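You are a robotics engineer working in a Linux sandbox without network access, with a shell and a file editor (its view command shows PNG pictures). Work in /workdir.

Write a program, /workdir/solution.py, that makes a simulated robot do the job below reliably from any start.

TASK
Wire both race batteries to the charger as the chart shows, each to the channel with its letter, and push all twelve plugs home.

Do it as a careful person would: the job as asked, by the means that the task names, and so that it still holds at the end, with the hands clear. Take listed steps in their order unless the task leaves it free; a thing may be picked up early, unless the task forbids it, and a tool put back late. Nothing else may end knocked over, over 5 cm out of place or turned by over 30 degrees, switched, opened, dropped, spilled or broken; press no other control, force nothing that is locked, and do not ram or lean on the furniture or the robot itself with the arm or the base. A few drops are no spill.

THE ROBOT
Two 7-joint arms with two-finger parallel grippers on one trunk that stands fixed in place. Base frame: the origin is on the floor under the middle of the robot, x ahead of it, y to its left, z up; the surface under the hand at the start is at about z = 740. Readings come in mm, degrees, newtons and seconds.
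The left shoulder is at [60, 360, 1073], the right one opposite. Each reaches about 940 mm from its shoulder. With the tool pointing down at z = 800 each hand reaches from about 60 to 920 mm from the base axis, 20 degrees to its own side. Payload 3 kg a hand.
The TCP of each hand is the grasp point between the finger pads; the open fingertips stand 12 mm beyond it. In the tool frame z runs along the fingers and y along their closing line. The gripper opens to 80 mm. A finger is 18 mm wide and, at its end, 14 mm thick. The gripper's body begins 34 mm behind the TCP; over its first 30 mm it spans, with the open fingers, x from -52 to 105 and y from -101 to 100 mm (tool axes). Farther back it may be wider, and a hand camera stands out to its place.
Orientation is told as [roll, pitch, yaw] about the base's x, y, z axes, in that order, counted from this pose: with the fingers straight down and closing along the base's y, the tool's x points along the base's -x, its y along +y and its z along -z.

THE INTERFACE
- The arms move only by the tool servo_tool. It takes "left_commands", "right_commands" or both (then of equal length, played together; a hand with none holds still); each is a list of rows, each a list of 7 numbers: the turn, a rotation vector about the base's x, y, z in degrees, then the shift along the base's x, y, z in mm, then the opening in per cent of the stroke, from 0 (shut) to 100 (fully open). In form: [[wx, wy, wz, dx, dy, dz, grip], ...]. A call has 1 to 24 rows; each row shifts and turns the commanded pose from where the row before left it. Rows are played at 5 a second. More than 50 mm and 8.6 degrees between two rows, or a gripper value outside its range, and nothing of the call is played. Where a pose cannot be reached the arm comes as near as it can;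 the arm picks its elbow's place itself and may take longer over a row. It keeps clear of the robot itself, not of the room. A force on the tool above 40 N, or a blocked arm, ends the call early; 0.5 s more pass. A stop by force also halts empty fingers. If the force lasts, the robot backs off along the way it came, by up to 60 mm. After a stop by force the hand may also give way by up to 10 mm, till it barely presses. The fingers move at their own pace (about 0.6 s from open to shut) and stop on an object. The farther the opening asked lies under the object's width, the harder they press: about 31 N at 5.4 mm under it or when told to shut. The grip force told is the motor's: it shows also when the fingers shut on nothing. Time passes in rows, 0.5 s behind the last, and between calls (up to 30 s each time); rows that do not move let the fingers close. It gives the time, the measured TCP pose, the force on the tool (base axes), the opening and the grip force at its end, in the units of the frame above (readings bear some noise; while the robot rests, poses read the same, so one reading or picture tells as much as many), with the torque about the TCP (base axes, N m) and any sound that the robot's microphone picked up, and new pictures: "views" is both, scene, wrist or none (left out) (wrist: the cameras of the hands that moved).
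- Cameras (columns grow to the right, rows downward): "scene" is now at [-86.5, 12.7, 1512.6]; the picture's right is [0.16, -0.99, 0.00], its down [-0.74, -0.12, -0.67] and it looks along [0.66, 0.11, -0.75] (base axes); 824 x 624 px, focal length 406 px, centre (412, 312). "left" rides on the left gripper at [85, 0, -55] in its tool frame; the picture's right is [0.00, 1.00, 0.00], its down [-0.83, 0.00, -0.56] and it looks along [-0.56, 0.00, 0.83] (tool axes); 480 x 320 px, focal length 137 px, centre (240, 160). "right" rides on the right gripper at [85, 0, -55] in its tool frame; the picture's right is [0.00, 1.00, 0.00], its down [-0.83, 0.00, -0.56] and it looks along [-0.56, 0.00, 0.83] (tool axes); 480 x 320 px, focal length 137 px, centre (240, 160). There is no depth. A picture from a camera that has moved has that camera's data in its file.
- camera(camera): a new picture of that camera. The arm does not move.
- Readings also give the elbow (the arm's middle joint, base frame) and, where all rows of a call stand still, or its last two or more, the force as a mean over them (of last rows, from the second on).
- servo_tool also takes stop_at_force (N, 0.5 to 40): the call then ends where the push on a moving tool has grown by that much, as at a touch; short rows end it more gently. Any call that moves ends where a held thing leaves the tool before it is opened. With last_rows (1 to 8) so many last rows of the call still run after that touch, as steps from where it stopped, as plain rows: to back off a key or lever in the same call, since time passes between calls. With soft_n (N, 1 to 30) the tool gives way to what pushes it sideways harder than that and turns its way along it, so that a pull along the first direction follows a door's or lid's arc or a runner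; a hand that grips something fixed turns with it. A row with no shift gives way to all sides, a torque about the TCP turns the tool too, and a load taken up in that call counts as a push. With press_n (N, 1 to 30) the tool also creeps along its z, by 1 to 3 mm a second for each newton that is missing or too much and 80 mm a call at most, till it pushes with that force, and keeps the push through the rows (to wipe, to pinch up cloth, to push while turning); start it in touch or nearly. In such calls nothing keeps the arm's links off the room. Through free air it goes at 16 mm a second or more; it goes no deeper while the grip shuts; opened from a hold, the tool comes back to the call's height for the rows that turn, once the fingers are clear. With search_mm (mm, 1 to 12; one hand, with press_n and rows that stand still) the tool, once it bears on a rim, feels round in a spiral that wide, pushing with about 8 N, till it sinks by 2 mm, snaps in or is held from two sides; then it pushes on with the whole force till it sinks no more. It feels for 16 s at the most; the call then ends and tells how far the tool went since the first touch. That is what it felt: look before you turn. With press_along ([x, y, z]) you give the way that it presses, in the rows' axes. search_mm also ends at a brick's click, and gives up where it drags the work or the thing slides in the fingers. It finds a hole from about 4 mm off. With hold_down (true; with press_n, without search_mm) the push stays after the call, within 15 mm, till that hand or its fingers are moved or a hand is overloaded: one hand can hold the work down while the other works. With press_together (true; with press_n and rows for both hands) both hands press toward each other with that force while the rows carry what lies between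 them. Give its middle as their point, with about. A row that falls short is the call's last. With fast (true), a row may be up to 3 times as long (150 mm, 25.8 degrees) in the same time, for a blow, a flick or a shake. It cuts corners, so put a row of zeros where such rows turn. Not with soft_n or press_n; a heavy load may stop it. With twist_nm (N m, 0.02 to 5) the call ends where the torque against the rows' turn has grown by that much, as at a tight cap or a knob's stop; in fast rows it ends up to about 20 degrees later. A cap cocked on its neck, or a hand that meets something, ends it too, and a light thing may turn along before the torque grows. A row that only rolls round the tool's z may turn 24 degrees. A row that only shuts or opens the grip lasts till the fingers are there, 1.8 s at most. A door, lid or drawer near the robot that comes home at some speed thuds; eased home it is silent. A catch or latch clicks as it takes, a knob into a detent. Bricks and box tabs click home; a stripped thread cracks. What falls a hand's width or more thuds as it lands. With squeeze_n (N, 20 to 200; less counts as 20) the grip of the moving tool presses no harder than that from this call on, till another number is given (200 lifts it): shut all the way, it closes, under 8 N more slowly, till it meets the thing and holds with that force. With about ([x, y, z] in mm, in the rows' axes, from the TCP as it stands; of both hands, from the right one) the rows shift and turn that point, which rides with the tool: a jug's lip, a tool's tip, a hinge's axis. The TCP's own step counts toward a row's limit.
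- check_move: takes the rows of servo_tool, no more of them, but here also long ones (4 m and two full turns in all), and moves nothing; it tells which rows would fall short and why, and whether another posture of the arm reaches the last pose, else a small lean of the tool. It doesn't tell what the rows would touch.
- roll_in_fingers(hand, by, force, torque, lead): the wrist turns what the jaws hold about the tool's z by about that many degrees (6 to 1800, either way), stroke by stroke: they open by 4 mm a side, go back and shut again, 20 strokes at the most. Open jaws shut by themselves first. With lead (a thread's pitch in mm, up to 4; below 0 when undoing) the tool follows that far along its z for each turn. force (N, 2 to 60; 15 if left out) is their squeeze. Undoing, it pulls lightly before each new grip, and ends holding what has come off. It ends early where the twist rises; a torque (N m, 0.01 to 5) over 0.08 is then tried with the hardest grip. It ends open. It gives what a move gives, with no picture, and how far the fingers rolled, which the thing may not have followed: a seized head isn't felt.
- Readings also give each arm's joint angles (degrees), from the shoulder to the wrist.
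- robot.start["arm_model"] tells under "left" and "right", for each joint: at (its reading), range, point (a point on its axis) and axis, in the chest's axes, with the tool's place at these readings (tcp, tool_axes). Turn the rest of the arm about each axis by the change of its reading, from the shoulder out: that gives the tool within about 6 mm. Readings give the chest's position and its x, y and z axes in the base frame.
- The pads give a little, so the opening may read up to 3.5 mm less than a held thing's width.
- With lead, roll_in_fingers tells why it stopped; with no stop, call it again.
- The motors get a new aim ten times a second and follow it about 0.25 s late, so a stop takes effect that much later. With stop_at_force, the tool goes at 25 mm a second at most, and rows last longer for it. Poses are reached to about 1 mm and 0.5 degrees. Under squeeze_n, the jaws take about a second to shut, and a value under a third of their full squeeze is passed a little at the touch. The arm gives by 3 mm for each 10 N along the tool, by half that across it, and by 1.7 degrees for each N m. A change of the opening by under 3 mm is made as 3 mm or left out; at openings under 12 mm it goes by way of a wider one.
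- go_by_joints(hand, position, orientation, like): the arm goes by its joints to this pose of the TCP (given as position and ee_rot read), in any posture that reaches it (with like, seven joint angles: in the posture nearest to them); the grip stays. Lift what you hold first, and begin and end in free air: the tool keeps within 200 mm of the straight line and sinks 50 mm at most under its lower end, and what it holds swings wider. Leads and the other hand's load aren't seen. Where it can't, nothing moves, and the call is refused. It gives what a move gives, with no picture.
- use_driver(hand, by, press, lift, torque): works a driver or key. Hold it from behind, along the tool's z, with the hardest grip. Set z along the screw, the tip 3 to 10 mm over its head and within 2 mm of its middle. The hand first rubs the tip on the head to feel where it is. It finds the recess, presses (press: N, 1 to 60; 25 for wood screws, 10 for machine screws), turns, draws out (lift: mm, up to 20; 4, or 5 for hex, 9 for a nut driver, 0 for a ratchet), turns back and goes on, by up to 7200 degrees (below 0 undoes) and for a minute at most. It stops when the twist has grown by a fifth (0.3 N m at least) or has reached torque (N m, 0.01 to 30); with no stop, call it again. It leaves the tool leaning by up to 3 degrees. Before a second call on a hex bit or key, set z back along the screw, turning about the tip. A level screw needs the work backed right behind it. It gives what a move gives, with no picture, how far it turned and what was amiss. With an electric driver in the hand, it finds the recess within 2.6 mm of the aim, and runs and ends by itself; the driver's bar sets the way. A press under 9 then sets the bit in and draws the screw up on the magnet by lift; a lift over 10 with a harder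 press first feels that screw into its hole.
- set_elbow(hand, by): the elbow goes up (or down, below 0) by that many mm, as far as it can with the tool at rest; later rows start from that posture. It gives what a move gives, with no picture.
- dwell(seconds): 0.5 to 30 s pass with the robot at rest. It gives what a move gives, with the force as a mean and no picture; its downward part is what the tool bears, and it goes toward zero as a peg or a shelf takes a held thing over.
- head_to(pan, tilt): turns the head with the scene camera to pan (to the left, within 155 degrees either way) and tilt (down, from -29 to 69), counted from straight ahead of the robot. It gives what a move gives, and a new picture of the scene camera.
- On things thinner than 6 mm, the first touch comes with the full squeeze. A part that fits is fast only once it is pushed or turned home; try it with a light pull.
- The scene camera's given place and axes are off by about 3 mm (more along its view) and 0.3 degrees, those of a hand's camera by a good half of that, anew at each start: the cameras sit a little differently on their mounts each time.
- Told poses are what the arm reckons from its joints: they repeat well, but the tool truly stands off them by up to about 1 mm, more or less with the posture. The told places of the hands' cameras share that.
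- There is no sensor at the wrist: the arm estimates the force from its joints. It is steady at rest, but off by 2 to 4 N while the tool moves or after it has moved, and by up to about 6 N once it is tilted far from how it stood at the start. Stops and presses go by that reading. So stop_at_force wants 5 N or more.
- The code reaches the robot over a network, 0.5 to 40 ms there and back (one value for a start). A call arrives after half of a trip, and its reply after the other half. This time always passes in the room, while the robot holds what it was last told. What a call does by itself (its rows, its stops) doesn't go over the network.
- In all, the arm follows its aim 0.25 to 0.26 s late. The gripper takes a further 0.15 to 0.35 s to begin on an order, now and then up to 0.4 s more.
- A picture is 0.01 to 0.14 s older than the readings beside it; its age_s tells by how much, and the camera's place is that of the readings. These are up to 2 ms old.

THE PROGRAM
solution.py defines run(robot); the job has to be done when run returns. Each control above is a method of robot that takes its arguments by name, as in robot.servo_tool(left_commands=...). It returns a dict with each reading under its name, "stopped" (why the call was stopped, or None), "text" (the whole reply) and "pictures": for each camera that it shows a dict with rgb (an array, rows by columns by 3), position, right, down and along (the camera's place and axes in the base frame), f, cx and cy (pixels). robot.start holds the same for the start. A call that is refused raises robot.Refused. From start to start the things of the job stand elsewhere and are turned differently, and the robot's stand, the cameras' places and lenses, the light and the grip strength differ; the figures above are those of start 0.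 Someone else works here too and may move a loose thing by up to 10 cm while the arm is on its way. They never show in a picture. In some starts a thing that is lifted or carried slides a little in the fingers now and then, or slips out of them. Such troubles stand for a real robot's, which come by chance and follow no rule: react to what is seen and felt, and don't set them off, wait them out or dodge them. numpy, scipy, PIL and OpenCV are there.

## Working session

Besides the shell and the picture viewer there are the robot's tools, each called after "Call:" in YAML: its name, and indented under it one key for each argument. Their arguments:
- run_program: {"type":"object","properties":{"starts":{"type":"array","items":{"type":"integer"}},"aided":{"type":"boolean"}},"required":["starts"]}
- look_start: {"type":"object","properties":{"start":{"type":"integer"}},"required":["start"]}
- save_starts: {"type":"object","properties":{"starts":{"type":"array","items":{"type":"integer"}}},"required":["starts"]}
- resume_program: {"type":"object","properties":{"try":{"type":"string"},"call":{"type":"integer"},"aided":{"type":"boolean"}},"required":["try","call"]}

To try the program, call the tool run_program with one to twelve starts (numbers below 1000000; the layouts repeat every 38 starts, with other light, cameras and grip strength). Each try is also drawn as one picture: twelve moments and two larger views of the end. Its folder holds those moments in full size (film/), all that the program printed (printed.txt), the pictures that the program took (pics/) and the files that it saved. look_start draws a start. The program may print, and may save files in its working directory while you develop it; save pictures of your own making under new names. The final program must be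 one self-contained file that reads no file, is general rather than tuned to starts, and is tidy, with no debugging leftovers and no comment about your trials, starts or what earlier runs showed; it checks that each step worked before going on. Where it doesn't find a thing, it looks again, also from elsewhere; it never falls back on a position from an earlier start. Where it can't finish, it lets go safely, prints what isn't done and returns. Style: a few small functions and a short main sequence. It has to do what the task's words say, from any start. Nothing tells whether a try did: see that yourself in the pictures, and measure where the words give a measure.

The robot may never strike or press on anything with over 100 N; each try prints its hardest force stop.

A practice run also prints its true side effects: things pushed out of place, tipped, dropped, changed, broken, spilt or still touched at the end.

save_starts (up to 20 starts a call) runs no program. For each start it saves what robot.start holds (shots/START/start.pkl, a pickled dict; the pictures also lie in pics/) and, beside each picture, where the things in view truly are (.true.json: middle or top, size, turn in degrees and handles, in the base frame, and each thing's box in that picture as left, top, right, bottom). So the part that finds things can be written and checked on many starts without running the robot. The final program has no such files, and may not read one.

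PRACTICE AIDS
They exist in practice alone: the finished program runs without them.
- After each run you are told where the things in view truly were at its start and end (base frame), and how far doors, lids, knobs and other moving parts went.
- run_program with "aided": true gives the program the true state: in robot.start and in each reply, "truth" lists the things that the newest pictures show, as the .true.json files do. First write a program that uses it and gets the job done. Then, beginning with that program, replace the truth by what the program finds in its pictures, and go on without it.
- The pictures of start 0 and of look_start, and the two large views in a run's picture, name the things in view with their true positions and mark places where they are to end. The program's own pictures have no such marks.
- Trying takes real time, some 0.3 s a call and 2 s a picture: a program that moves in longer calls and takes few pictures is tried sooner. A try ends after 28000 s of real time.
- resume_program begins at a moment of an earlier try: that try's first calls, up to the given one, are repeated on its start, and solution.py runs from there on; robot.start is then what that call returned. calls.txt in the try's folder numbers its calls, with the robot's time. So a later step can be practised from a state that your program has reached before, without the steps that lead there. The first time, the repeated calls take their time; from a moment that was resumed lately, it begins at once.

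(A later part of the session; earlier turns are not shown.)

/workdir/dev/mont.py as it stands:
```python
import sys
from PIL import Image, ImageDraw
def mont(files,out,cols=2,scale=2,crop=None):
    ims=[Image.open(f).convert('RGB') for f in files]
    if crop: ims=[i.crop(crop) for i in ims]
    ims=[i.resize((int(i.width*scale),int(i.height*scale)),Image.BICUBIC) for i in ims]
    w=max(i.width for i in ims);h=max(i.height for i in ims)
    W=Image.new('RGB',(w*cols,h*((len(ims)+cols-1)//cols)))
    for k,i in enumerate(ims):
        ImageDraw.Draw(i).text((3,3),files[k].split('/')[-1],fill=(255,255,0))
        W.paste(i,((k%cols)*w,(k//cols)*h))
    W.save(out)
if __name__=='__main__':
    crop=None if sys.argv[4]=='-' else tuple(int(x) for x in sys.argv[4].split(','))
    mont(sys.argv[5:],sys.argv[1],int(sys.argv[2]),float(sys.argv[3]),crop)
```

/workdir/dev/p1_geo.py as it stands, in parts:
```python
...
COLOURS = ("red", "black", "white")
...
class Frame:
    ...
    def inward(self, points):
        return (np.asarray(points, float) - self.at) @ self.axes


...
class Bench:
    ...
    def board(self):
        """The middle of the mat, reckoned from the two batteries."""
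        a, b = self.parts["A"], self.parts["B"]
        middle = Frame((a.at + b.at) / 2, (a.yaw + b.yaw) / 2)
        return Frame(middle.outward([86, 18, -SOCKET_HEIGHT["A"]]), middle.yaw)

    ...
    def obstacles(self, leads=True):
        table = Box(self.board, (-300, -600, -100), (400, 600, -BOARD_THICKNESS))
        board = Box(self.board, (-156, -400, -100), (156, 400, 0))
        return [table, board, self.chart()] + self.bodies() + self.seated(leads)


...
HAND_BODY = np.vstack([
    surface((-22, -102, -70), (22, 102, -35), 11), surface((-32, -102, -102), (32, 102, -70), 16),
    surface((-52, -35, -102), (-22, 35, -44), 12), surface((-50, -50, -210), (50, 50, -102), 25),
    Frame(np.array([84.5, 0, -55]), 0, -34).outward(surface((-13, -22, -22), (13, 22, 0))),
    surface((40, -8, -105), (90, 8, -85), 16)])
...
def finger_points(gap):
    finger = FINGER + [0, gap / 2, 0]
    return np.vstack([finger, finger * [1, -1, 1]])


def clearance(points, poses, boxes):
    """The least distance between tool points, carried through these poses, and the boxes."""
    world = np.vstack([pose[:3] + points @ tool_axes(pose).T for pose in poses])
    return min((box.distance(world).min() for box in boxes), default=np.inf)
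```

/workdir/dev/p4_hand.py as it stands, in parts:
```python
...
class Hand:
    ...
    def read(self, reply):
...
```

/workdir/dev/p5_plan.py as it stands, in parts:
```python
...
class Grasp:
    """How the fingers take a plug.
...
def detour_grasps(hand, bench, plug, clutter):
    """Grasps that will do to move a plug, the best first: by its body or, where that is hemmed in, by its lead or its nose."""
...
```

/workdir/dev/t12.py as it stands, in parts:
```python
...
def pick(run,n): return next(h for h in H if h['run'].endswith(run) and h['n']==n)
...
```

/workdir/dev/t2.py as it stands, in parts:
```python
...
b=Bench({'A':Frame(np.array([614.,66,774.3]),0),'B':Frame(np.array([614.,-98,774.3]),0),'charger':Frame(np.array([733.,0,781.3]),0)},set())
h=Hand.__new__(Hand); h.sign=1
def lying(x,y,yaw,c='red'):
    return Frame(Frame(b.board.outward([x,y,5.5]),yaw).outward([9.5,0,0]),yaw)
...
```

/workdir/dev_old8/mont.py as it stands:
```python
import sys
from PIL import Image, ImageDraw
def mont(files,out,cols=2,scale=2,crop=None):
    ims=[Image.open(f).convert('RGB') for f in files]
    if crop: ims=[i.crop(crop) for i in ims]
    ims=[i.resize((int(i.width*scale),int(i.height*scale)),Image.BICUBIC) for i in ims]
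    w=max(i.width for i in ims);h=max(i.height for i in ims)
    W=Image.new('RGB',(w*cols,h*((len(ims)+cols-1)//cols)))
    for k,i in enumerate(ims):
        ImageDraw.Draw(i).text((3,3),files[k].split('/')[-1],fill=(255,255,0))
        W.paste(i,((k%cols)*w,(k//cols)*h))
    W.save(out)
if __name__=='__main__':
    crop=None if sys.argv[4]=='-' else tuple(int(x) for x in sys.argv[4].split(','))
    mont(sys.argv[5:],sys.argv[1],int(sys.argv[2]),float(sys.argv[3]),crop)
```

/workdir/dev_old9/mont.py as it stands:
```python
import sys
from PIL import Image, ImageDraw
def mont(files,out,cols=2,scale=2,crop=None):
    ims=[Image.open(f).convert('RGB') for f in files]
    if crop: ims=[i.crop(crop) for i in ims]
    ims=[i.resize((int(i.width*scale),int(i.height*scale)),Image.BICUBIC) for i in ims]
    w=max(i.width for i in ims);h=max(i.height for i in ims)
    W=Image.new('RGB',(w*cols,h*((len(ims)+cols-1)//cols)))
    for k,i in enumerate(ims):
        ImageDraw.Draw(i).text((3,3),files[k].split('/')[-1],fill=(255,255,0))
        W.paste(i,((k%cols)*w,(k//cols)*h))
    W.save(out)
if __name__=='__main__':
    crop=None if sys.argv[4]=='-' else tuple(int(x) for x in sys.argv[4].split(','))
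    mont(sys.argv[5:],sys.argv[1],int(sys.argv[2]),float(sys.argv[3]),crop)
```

```bash
cd /workdir; cat > dev/t15.py <<'E'
exec(open('/workdir/dev/t2.py').read().split("def show")[0])
h.reaches=lambda *p:True; h.aim=np.zeros(6); h.sign=-1
b.home|={(p,l,c) for l in 'AB' for p in (l,'charger') for c in COLOURS if (l,c)!=('B','black')}
plug=lying(9,-54,-3); obs=b.obstacles()
names=['table','board','chart','batA','trayA','batB','trayB','charger','chock']+[k[0][0]+k[1]+k[2][0]+s for k in b.home for s in ('','~')]
for g in [Grasp(0,back=45),Grasp(0,back=24),Grasp(0,True,back=45),Grasp(-15,back=45),Grasp(15,back=24),Grasp(0)]:
    p=g.pick(h,plug); print(tuple(g.__dict__.values()),b.board.inward(p[:3]).round(),'fingers',[(n,round(c,1)) for n,o in zip(names,obs) if (c:=clearance(finger_points(g.gap),[p],[o]))<0.3],'body',[(n,round(c,1)) for n,o in zip(names,obs) if (c:=clearance(HAND_BODY,[p],[o]))<3])
print([tuple(g.__dict__.values()) for g in itertools.islice(detour_grasps(h,b,plug,[]),4)])
E
python3 dev/t15.py; grep -c unreachable runs/041_start111/printed.txt; python3 dev/mont.py v/m.png 3 0.62 - runs/041_start111/see060.jpg runs/041_start111/see059.jpg runs/041_start113/see020.jpg runs/041_start113/see021.jpg runs/041_start113/see023.jpg runs/041_start113/see032.jpg
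```

```text
(0, False, 0.0, 0.0, 45) [-39. -51.  13.] fingers [('cBr~', np.float64(-0.2))] body []
(0, False, 0.0, 0.0, 24) [-18. -53.  13.] fingers [('cBr~', np.float64(-2.0))] body [('charger', np.float64(0.0))]
(0, True, 0.0, 0.0, 45) [-39. -51.  13.] fingers [('cBr~', np.float64(-0.2))] body [('BBr', np.float64(-1.0)), ('BBr~', np.float64(1.8))]
(-15, False, 0.0, 0.0, 45) [-39. -52.  15.] fingers [('cBr~', np.float64(-2.6))] body []
(15, False, 0.0, 0.0, 24) [-21. -52.  15.] fingers [('cBr~', np.float64(-2.9))] body []
(0, False, 0.0, 0.0, 0.0) [  6. -54.  13.] fingers [('cBr', np.float64(-3.7)), ('cBr~', np.float64(-0.7)), ('cBw', np.float64(-1.0))] body [('charger', np.float64(-0.3)), ('BBr', np.float64(2.7)), ('BBr~', np.float64(-0.0))]
[]
1
```

View /workdir/v/m.png

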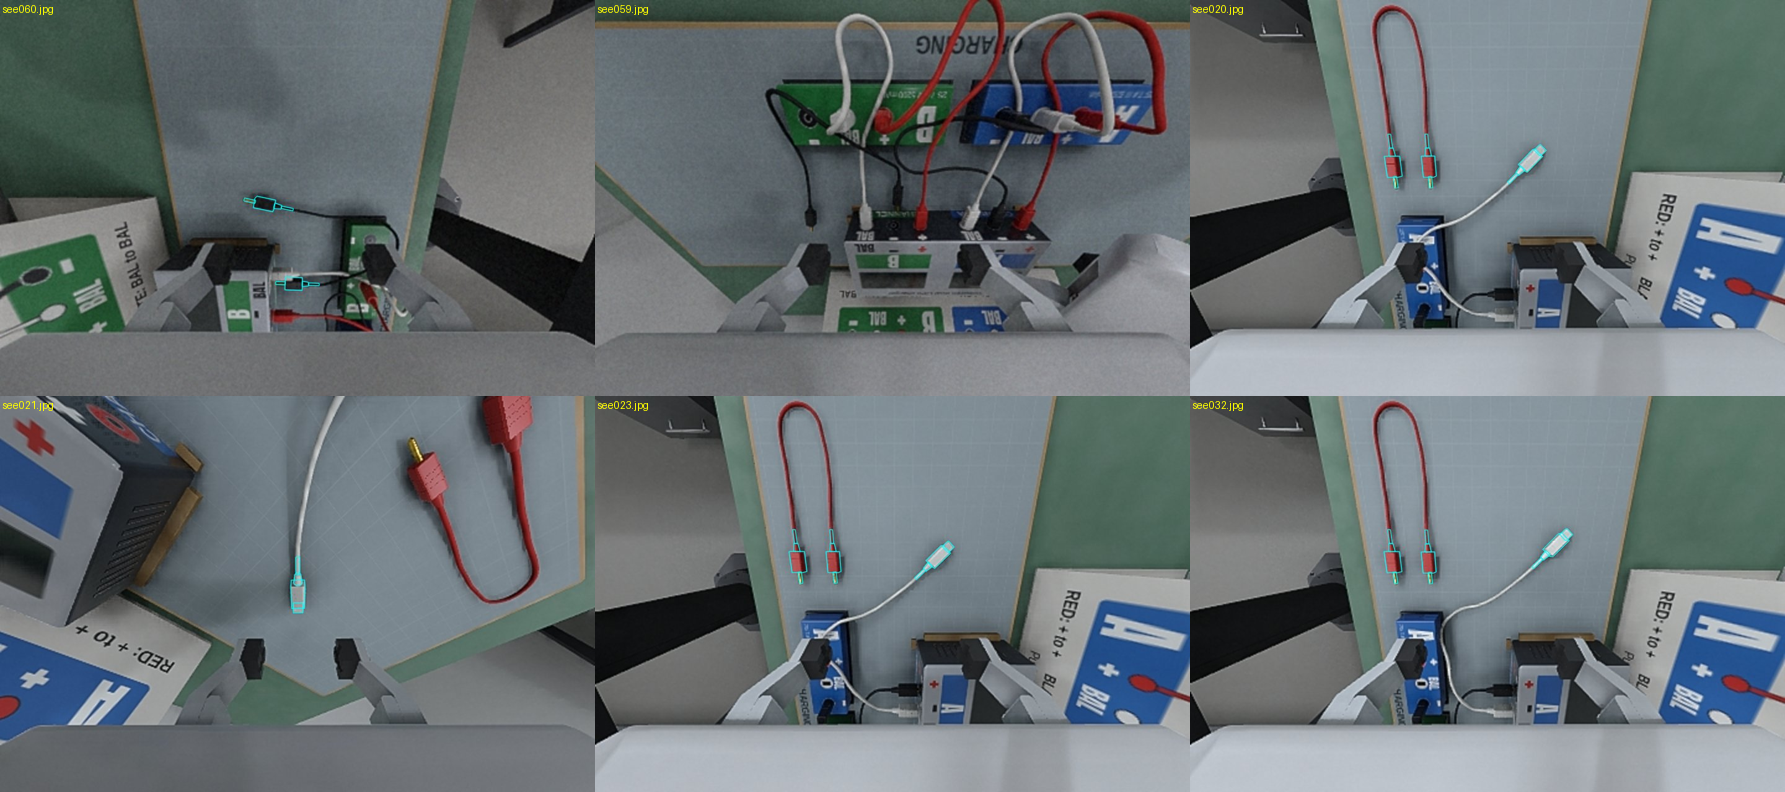

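```bash
cd /workdir; ls; ls dev; wc -l dev/p*.py; cat dev/p6_task.py
```

```text
dev
dev_old1
dev_old2
dev_old3
dev_old4
dev_old5
dev_old6
dev_old7
dev_old8
dev_old9
pics
runs
shots
solution.py
start0
v
build.py
dbg.py
e1.py
e10.py
e11.py
e12.py
e2.py
e3.py
e4.py
e5.py
e6.py
e7.py
e8.py
e9.py
errs.py
geo.py
held.py
kin.py
lib0.py
log.sh
mk.py
mont.py
moved.py
off.py
opts.py
p1_geo.py
p2_view.py
p3_plug.py
p4_hand.py
p5_plan.py
p6_task.py
pecks.py
pitch.py
seated.py
steps.py
sum.py
t1.py
t10.py
t11.py
t12.py
t13.py
t14.py
t15.py
t2.py
t3.py
t4.py
t5.py
t6.py
t7.py
t8.py
t9.py
t_coarse.py
  205 dev/p1_geo.py
  194 dev/p2_view.py
  131 dev/p3_plug.py
  140 dev/p4_hand.py
  157 dev/p5_plan.py
  490 dev/p6_task.py
   17 dev/pecks.py
   22 dev/pitch.py
 1356 total


# ---------------------------------------------------------------- looking

SURVEY = [(-60, 10, 95, 0, 0), (-50, 40, 75, 60, 0), (-40, 55, 65, 0, -20), (-25, 75, 60, 0, 0), (-50, 95, 75, -70, 0),
          (-25, 75, 125, 0, 0)]
OUTLOOKS = [(0, 170, 125, -90, 20), (-50, 150, 125, 0, 20), (10, 270, 125, -90, 20), (40, 200, 125, 0, 10),
            (-25, 60, 125, 0, 0), (-130, 150, 125, -60, 25)]


def board_pose(hand, bench, x, y, z, yaw, pitch):
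    """A pose given for the left hand in the board's frame, mirrored for the right."""
    return np.r_[bench.board.outward([x, hand.sign * y, z]), bench.board.yaw + hand.sign * yaw, pitch, 0]


def park(hand):
    pose = np.array([520.0, 430.0 * hand.sign, TABLE_HEIGHT + 220, -30.0 * hand.sign, 0, 0])
    try:
        hand.travel(pose, TABLE_HEIGHT + 170)
    except Trouble:
        hand.unwind(pose)


def find_bench(robot, home):
    for pan, tilt in ((0, 45), (20, 45), (-20, 45), (0, 35), (0, 58)):
        view = View(robot.head_to(pan=pan, tilt=tilt)["pictures"]["scene"])
        batteries = spot_batteries(view, TABLE_HEIGHT + BOARD_THICKNESS)
        if batteries:
            bench = Bench(batteries, home)
            bench.parts["charger"] = Frame(bench.board.outward([33, 0, SOCKET_HEIGHT["charger"]]), bench.board.yaw)
            return bench
    raise Trouble("the batteries are not to be seen")


def survey(hand, bench, letter):
    """Measure the batteries and the charger with this hand's camera, and the camera's place on the hand."""
    hand.grip, views = 100.0, []
    groups = [[part] for part in bench.parts]
    for pose in SURVEY:
        hand.travel(board_pose(hand, bench, *pose), 0 if views else bench.safe)
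        views.append(hand.look())
        if len(views) == 1:
            for part in [part for part in bench.parts if marks(bench, part)]:
                search_part(bench, part, views[0], 32 if part == "charger" else 20)
    fit_parts(bench, groups, views, hand.mount, reach=8.0)
    seen = fit_parts(bench, groups, views, hand.mount, reach=4.0)
    note("survey", hand.clock, seen, hand.mount.round(2), {k: (v.at.round(1).tolist(), round(v.yaw, 1)) for k, v in bench.parts.items()})  #dbg
    if any(count < 2 and marks(bench, part) for count, part in zip(seen, bench.parts)):
        raise Trouble("the sockets are not plainly seen")
    bench.lettering = battery_top(views[-1], bench.parts[letter])


def follow_board(hand, bench, key):
    """Look at the sockets again, as pushes may have shifted the board or a battery in its tray, or a plug may have come out."""
    hand.grip = 100.0
    y = hand.sign * bench.board.inward(bench.socket(*key).at)[1]
    hand.travel(board_pose(hand, bench, -25, y, 125, 0, 0), bench.safe)
    view, before, was = hand.look(), dict(bench.parts), bench.socket(*key).at
    found = follow_lettering(bench, key[1], view)
    (seen,) = fit_parts(bench, [list(before)], [view], reach=6.0 if found else 16.0)
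    if not (found or seen):
        raise Lost("the board is not where it was")
    if key[0] != "charger":
        fit_parts(bench, [[key[0]]], [view], reach=4.0)
    note("follow", hand.clock, seen, (bench.socket(*key).at - was).round(1), round(bench.parts[key[0]].yaw - before[key[0]].yaw, 1))  #dbg
    if np.linalg.norm(bench.socket(*key).at - was) < 0.8:
        bench.parts = before
    for done in [done for done in bench.home if done[1] == key[1]]:
        if socket_match(view, bench.socket(*done), done[0], done[2], 2.0)[0].max() > 0.78:
            print(f"{named(done)} has come out again")
            bench.home.remove(done)
    show(view, {}, hand)  #dbg


def locate(hand, bench, key):
    """A loose plug of this socket's colour, the view that shows it, and boxes round the other loose plugs."""
    colour = key[2]
    hand.grip = 100.0
    for outlook in [board_pose(hand, bench, *outlook) for outlook in OUTLOOKS]:
        if not hand.can_travel(outlook, bench.safe):
            continue
        hand.travel(outlook, bench.safe)
        view = hand.look()
        centre = bench.board.outward([-20, hand.sign * 160, 0])
        loose = {name: find_plugs(view, bench, name, centre, 240) for name in COLOURS}
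        show(view, loose, hand)  #dbg
        count = sum((part, *key[1:]) not in bench.home for part in (key[1], "charger"))
        plugs = [plug for _, plug in sorted(loose[colour], key=lambda found: -found[0])][:count]
        if len(plugs) == 2 and hand.sign * plugs[0].inward(plugs[1].at)[1] < 0:
            plugs.reverse()
        if plugs:
            return plugs[0], view, [plug_box(plug, name) for name in COLOURS for _, plug in loose[name] if plug is not plugs[0]]
    raise Trouble(f"no loose {colour} plug is to be seen")


# ---------------------------------------------------------------- gripping plugs

CARRY_PACE = 10.0  # mm a row: the lead drags round the battery's corner, and must do so gently
SQUARE_GAP = (8.5, 12.8)  # the fingers' gap when they lie flat on a plug's body


def check_held(hand, gaps=SQUARE_GAP):
    if not gaps[0] < hand.gap < gaps[1]:
        raise Trouble(f"the fingers do not hold the plug squarely (gap {hand.gap} mm)")


def straddle(hand, bench, colour, plug, view, grasp):
    """Look at a plug again from close by and set the open fingers astride it. Returns where it lies."""
    hand.grip = 55.0
    upright, leaning = (shifted(way.pick(hand, plug), 62 * UP) for way in (replace(grasp, lean=0, roll=0), grasp))
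    hand.travel(upright if hand.can_travel(upright, bench.safe) else leaning, bench.safe)
    close = hand.look()
    seen, scores = fit_plug([view, close], bench, colour, plug)
    show(close, {colour: [(scores[1], seen)]}, hand)  #dbg
    turned = wrap(plug.yaw - seen.yaw)
    if scores[1] < 0.35 or abs(turned) > 20:
        raise Trouble("the plug is not where it was seen")
    plug = swivelled(seen, np.clip(turned, -4, 4) if grasp.skew else 0, -seen.pitch)
    plug.at[2] = max(bench.mat + PLUG_HALF_HEIGHT, plug.at[2] - 9)
    pick = grasp.pick(hand, plug)
    hand.grip = grasp.gap / 0.8
    hand.move(raised(pick, hand.aim[2]))
    hand.settle(shifted(pick, 14 * UP))
    hand.feel(-14 * UP, 8.0, pace=3.0)
    return replace(plug, pitch=min(seen.pitch, 15.0) if seen.pitch > 3.5 else 0.0)


def lay_down(hand, bench, pose):
    """Set what the fingers hold on the mat, with the tool in this pose. It goes there as low as the way is clear."""
    over, points = shifted(pose, 10 * UP), np.vstack([finger_points(hand.gap), HAND_BODY])
    for height in (bench.mat + 45, bench.mat + 90, bench.safe):
        way = np.linspace(*hand.route(hand.aim, over, height)[:2], 20)
        if height > hand.aim[2] + 15 and clearance(points, way, bench.obstacles()) > 10:
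            break
    note("   lay down at", round(height - bench.mat))  #dbg
    hand.travel(over, height, pace=CARRY_PACE)
    hand.feel(-10 * UP, 6.0, pace=3.0)


def grip(hand, plug, grasp):
    """Close on the plug between the fingers; one that lay askew gets a second squeeze to lie flat.

    A plug whose lead holds its tail up keeps that slant. Returns the grasp as it has turned out,
    and by how much the tool misses that, in its own axes.
    """
    if hand.at[2] > grasp.pose(replace(plug, pitch=0))[2] + 1.8:
        raise Crowded("a finger has come down on something")
    hand.jaws(0)
    if grasp.skew or hand.gap > 11.5:
        hand.jaws(hand.gap + 4)
        hand.jaws(0)
    if hand.gap >= SQUARE_GAP[1]:
        raise Crowded("the plug does not lie flat between the fingers")
    check_held(hand)
    grasp = replace(grasp, lean=grasp.lean + plug.pitch)
    miss = (hand.at - grasp.pose(plug)[:3]) @ hand.axes * [1, 0, 1]
    note("   gripped", hand.clock, hand.gap, miss.round(1), round(plug.pitch))  #dbg
    return grasp, miss


# ---------------------------------------------------------------- seating plugs

PECKS = [(0, 0), (2.2, 0), (-2.2, 0), (1.1, 1.9), (-1.1, -1.9), (-1.1, 1.9), (1.1, -1.9), (4.4, 0), (-4.4, 0)]


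def stand_by(helper, bench, key):
    """Wait over the charger's top, as near to this socket as leaves room for the other hand and as the arm reaches."""
    charger = bench.parts["charger"]
    y = np.clip(CHANNEL_SOCKETS[key[1]][key[2]] + 128 * helper.sign, -100, 100)
    helper.grip = 0.0
    for x, roll in ((40, 0), (22, 0), (22, 12), (22, 24)):
        pose = np.r_[charger.outward([x, y, CHARGER_BOX[1][2] + 24]), charger.yaw - 90 * helper.sign, -45, roll * helper.sign]
        if helper.can_travel(pose, bench.safe + 20, shifted(pose, [8, 0, -30])):
            break
    if x < 40: note("   stand by", x, roll)  #dbg
    helper.travel(pose, bench.safe + 20)


@contextmanager
def held_down(helper):
    """While this lasts, the waiting hand bears on the charger and draws it back against the push."""
    if helper is None:
        yield
        return
    rest = helper.force
    try:
        if helper.feel(-16 * UP, 5.0, pace=1.5):
            raise Trouble("the charger's top was not felt")
        for depth in (8, 2, 2, 2, 2):
            if not helper.lean(-depth * UP) or (helper.force - rest) @ UP > 22:
                break
        helper.lean([-3.0, 0, 0])
        note("   hold", helper.clock, helper.force - rest)  #dbg
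        yield
    finally:
        helper.relax()
        helper.move(shifted(helper.aim, 12 * UP))


class Push:
    """The way of a held plug into its socket. A depth is that of its tip below the socket's face."""

    def __init__(self, hand, helper, axis, nose, seat):
        self.hand, self.helper, self.axis, self.nose = hand, helper, axis, nose
        self.face = seat[:3] - nose * axis
        hand.resync()
        hand.lean(2 * axis, helper=helper)
        self.rest, hand.clicked = hand.force, False

    @property
    def depth(self):
        return (self.hand.at - self.face) @ self.axis

    @property
    def force(self):
        return (self.rest - self.hand.force) @ self.axis

    def go(self, depth, through, rows=1):
        """Aim at a depth on the line that runs through this point."""
        aim = through + (depth - (through - self.face) @ self.axis) * self.axis
        self.hand.lean(*[aim - self.hand.aim[:3]] * rows, helper=self.helper)

    def press(self, force):
        """Push on in steps that give way sideways, till the plug clicks or meets this force. Returns the depth of its first touch."""
        hand, touch = self.hand, np.inf
        for _ in range(24):
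            if self.force > 5:
                touch = min(touch, self.depth)
            if hand.clicked or self.force > force or np.linalg.norm(hand.force) > 34:
                break
            if hand.gap < SQUARE_GAP[0] or self.depth > self.nose + 6:
                break
            side = hand.force - self.rest + self.force * self.axis
            step = np.interp(self.force, (4, 6, 16, 24), (2.0, 1.5, 1.5, 0.9)) * self.axis
            if not hand.lean(step + 0.12 * side * max(1 - 3 / (np.linalg.norm(side) + 0.1), 0), helper=self.helper):
                break
            note("     step", (hand.at - self.face - self.nose * self.axis).round(1), (hand.force - self.rest).round(1), self.helper.force if self.helper else "")  #dbg
        return touch

    def find_hole(self):
        """Try the tip at spots round the place of the socket till it sinks in. Returns how deep it went easily, or None."""
        across, clear = self.hand.axes[:, 1], self.depth
        for swing, side in PECKS:
            self.go(clear, self.face + swing * np.cross(across, self.axis) + side * across)
            touch = self.press(9.0)
            if not self.hand.clicked and self.depth < 4.0:
                self.hand.waggle(self.axis, self.helper)
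                self.press(9.0)
            easy = self.depth
            self.press(23.0)
            note("   peck", self.hand.clock, (swing, side), "touch %.1f easy %.1f depth %.1f force %.0f" % (touch, easy, self.depth, self.force))  #dbg
            if self.hand.clicked or self.depth > np.clip(easy + 1.5, 2.0, 5.0 if self.nose > 10 else 6.5):
                return easy
            clear = min(touch, 1.0) - 4.0
            self.go(clear, self.hand.aim[:3])
        return None

    def take_anew(self, depth):
        """Let a plug that stands in its socket straighten itself, and grip it again as if it were this deep."""
        note("   regrip", self.hand.clock, round(self.depth, 1), round(self.force))  #dbg
        line = self.hand.at
        for gap, at, rows in ((0, self.depth, 1), (16, self.depth, 4), (16, depth, 1), (0, depth, 5)):
            self.hand.grip = gap / 0.8
            self.go(at, line, rows)

    def bottom(self):
        """Push a battery's plug that has clicked right to the bottom, once as it is held and once gripped anew."""
        self.hand.clicked = False
        was = self.depth  #dbg
        self.press(22.0)
        note("   bottom", round(was, 1), round(self.depth, 1), round(self.force))  #dbg
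        self.take_anew(min(self.depth, self.nose) - 1)
        was = self.depth  #dbg
        self.press(24.0)
        note("   bottom", round(was, 1), round(self.depth, 1), round(self.force), self.hand.clicked)  #dbg


def push_home(hand, helper, bench, key, seat):
    """Push the held plug into its socket. Returns whether it clicked; if it did not, it is drawn out again.

    One that sticks in a battery is let go instead, as a pull would lift the battery from its tray.
    """
    axis, nose = bench.socket(*key).axes[:, 0], NOSE[key[2]]
    with held_down(helper):
        push = Push(hand, helper, axis, nose, seat)
        easy = push.find_hole()
        sticks = easy is not None and push.force > 8 and (helper is None or push.depth > 0.6 * nose)
        for _ in range(3 if sticks else 0):
            if not hand.clicked and hand.gap > SQUARE_GAP[0]:
                push.take_anew(easy - 2)
                push.press(31.0)
        note("   pushed", hand.clock, hand.clicked, (hand.at - seat[:3]).round(1), hand.gap)  #dbg
        clicked = hand.clicked
        if clicked and helper is None:
            push.bottom()
        hand.relax()
    if not clicked:
        spy(hand, None, seat)  #dbg
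        if sticks and helper is None:
            let_go(hand, bench)
            raise Trouble("the plug sticks before it is home")
        hand.move(shifted(hand.aim, -(max(push.depth, 0) + 8) * axis), pace=3.0)
    return clicked


def level(hand, bench, seat):
    """Press the held plug on the charger's top, so that it lies level in the fingers again."""
    above = shifted(seat, 29 * bench.parts["charger"].axes[:, 0] + (CHARGER_BOX[1][2] + 24) * UP)
    check_held(hand)
    if not hand.can_travel(above, above[2], shifted(above, -24 * UP)):
        raise Trouble("the plug did not click home")
    hand.travel(above, above[2], pace=CARRY_PACE)
    hand.feel(-20 * UP, 14.0, pace=1.5)
    hand.lean(-4 * UP)
    note("   levelled", hand.clock, hand.at - above[:3], hand.force)  #dbg
    hand.relax()
    hand.move(above, pace=CARRY_PACE)


def approach(bench, key, seat):
    """The pose from which a plug comes down to its socket."""
    return shifted(seat, 45 * UP - (NOSE[key[2]] + 12) * bench.socket(*key).axes[:, 0])


def carry(hand, bench, key, over):
    """Lift the held plug and bring it toward its socket by a way on which its lead does not hook round a battery.

    The lead of an inner charger socket has to cross the battery, so it goes high and turns last, to come down on top.
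    """
    lifted = raised(hand.aim, bench.mat + 85)
    if key[0] != "charger":
        hand.move(lifted, pace=25.0)
    elif abs(CHANNEL_SOCKETS[key[1]][key[2]]) < 45:
        high = raised(over, bench.mat + 150)
        hand.move(raised(lifted, high[2]), pace=25.0)
        hand.move(np.r_[high[:3], lifted[3:]], high, pace=15.0)
    else:
        ahead = max(bench.board.inward(lifted[:3])[0] + 30, 0)
        hand.move(lifted, shifted(lifted, -ahead * bench.board.axes[:, 0]), pace=25.0)


def insert(hand, helper, bench, key, seat):
    """Bring the held plug down to its socket and push it home. Returns whether it clicked."""
    axis = bench.socket(*key).axes[:, 0]
    before = shifted(seat, -(NOSE[key[2]] + 8) * axis)
    hand.move(approach(bench, key, seat), pace=CARRY_PACE)
    check_held(hand)
    hand.move(shifted(before, -4 * axis), pace=CARRY_PACE)
    hand.settle(before)
    check_held(hand)
    spy(hand, key, seat)  #dbg
    return push_home(hand, helper, bench, key, seat)


def let_go(hand, bench):
    hand.jaws(RELEASE_GAP)
    hand.feel(-(25 if abs(hand.aim[4]) < 30 else 60) * hand.axes[:, 2], 9.0, pace=5.0)
    hand.rise(bench.safe)


def deliver(hand, helper, bench, key, goal, grasp, miss):
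    """Take the gripped plug to its socket and put it home, with a second try in another way where there is one."""
    poses = [grasp.put(hand, goal)]
    if key[0] != "charger" and key[2] == "white" and hand.gap < 10.5:  # it lay on its narrow side
        turned = seat_frame(hand, bench, key, 180)
        poses = [grasp.put(hand, turned)] * can_seat(hand, bench, grasp, turned) + poses
    seats = [shifted(pose, tool_axes(pose) @ miss) for pose in poses]
    carry(hand, bench, key, approach(bench, key, seats[0]))
    if any(insert(hand, helper, bench, key, seat) for seat in seats):
        return
    if key[0] == "charger":
        level(hand, bench, seats[0])
        if insert(hand, helper, bench, key, shifted(poses[0], -0.7 * UP)):
            return
    raise Trouble("the plug did not click home")


def try_plug(hand, helper, bench, key, direct):
    """Find a plug, grip it and put it home, or else on a better place; if it does not go home, lay it down again."""
    plug, view, clutter = locate(hand, bench, key)
    plan = choose_plan(hand, bench, key, plug, clutter, direct)
    note("plan", key, tuple(plan.grasp.__dict__.values()), bench.board.inward(plan.goal.at).round(), round(plan.goal.yaw), plan.detour)  #dbg
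    plug = straddle(hand, bench, key[2], plug, view, plan.grasp)
    if plan.detour:
        hand.jaws(0)
        check_held(hand, (0.8, 24.0))
        lay_down(hand, bench, plan.grasp.put(hand, plan.goal))
        return
    grasp, miss = grip(hand, plug, plan.grasp)
    back = hand.aim
    try:
        deliver(hand, helper, bench, key, plan.goal, grasp, miss)
    except Trouble:
        if key[0] == "charger":  # the lead has been drawn round, and would kink on the way back
            aside = Frame(bench.board.outward([20, 255 * hand.sign, PLUG_HALF_HEIGHT]), bench.board.yaw + 30 * hand.sign)
            back = plan.grasp.put(hand, next(free_places(hand, bench, key, aside, clutter), aside))
        if hand.grip == 0 and hand.gap > 1.5:
            lay_down(hand, bench, back)
        raise
    bench.home.add(key)
    let_go(hand, bench)


# ---------------------------------------------------------------- the job

ORDER = {"A": ("black", "white", "red"), "B": ("red", "white", "black")}  # from the inner socket of each battery outward
TRIES = 12  # for the two plugs of a lead together, detours included


def missing(home, letter, colours=COLOURS):
    """The plugs of a side that are not home, the charger's first."""
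    return [key for key in itertools.product(("charger", letter), letter, colours) if key not in home]


def measure(robot, hand, letter, home):
    """The bench as this side's hand finds it, or None."""
    for _ in range(2):
        try:
            bench = find_bench(robot, home)
            STATE["bench"] = bench  #dbg
            survey(hand, bench, letter)
            return bench
        except (Trouble, robot.Refused) as trouble:
            print(f"side {letter}: {trouble}")
        finally:
            withdraw(hand)
    return None


def connect(hand, other, bench, letter, colour):
    """Put both plugs of a lead home, with a fresh look before each try."""
    STATE["bench"] = bench  #dbg
    direct = True
    for _ in range(TRIES):
        keys = missing(bench.home, letter, [colour])
        if not keys:
            return
        helper = other if keys[0][0] == "charger" else None
        if helper is None:
            park(other)
        follow_board(hand, bench, keys[0])
        if keys != missing(bench.home, letter, [colour]):
            continue
        try:
            if helper:
                stand_by(helper, bench, keys[0])
            try_plug(hand, helper, bench, keys[0], direct)
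            direct = True
        except Trouble as trouble:
            print(f"{named(keys[0])}: {trouble}")
            direct = not isinstance(trouble, Crowded)
        hand.jaws(26)
        hand.rise(bench.safe)


def wire(robot, hand, other, bench, letter):
    """Wire one battery, lead by lead, as far as that is not done yet. Returns the bench, or None if it is lost."""
    try:
        for colour in ORDER[letter]:
            connect(hand, other, bench, letter, colour)
        follow_board(hand, bench, (letter, letter, "white"))
    except (Trouble, robot.Refused) as trouble:
        print(f"side {letter}: {trouble}")
        if isinstance(trouble, Lost):
            bench = None
    withdraw(other)
    withdraw(hand)
    return bench


def withdraw(hand):
    """Let go of whatever is held, and take the hand out of the way."""
    with suppress(Trouble, hand.robot.Refused):
        hand.resync()
        hand.jaws(26)
        hand.rise(TABLE_HEIGHT + 135)
        park(hand)


def run(robot):
    hands, home = {"A": Hand(robot, "left"), "B": Hand(robot, "right")}, set()
    for hand in hands.values():
        withdraw(hand)
    benches = {letter: measure(robot, hands[letter], letter, home) for letter in "BA"}
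    for letter, other in ("AB", "BA") * 3:
        if missing(home, letter):
            bench = benches[letter] or measure(robot, hands[letter], letter, home)
            benches[letter] = bench and wire(robot, hands[letter], hands[other], bench, letter)
    left = [named(key) for letter in "AB" for key in missing(home, letter)]
    print("not home: " + "; ".join(left) if left else "all twelve plugs are home")
```

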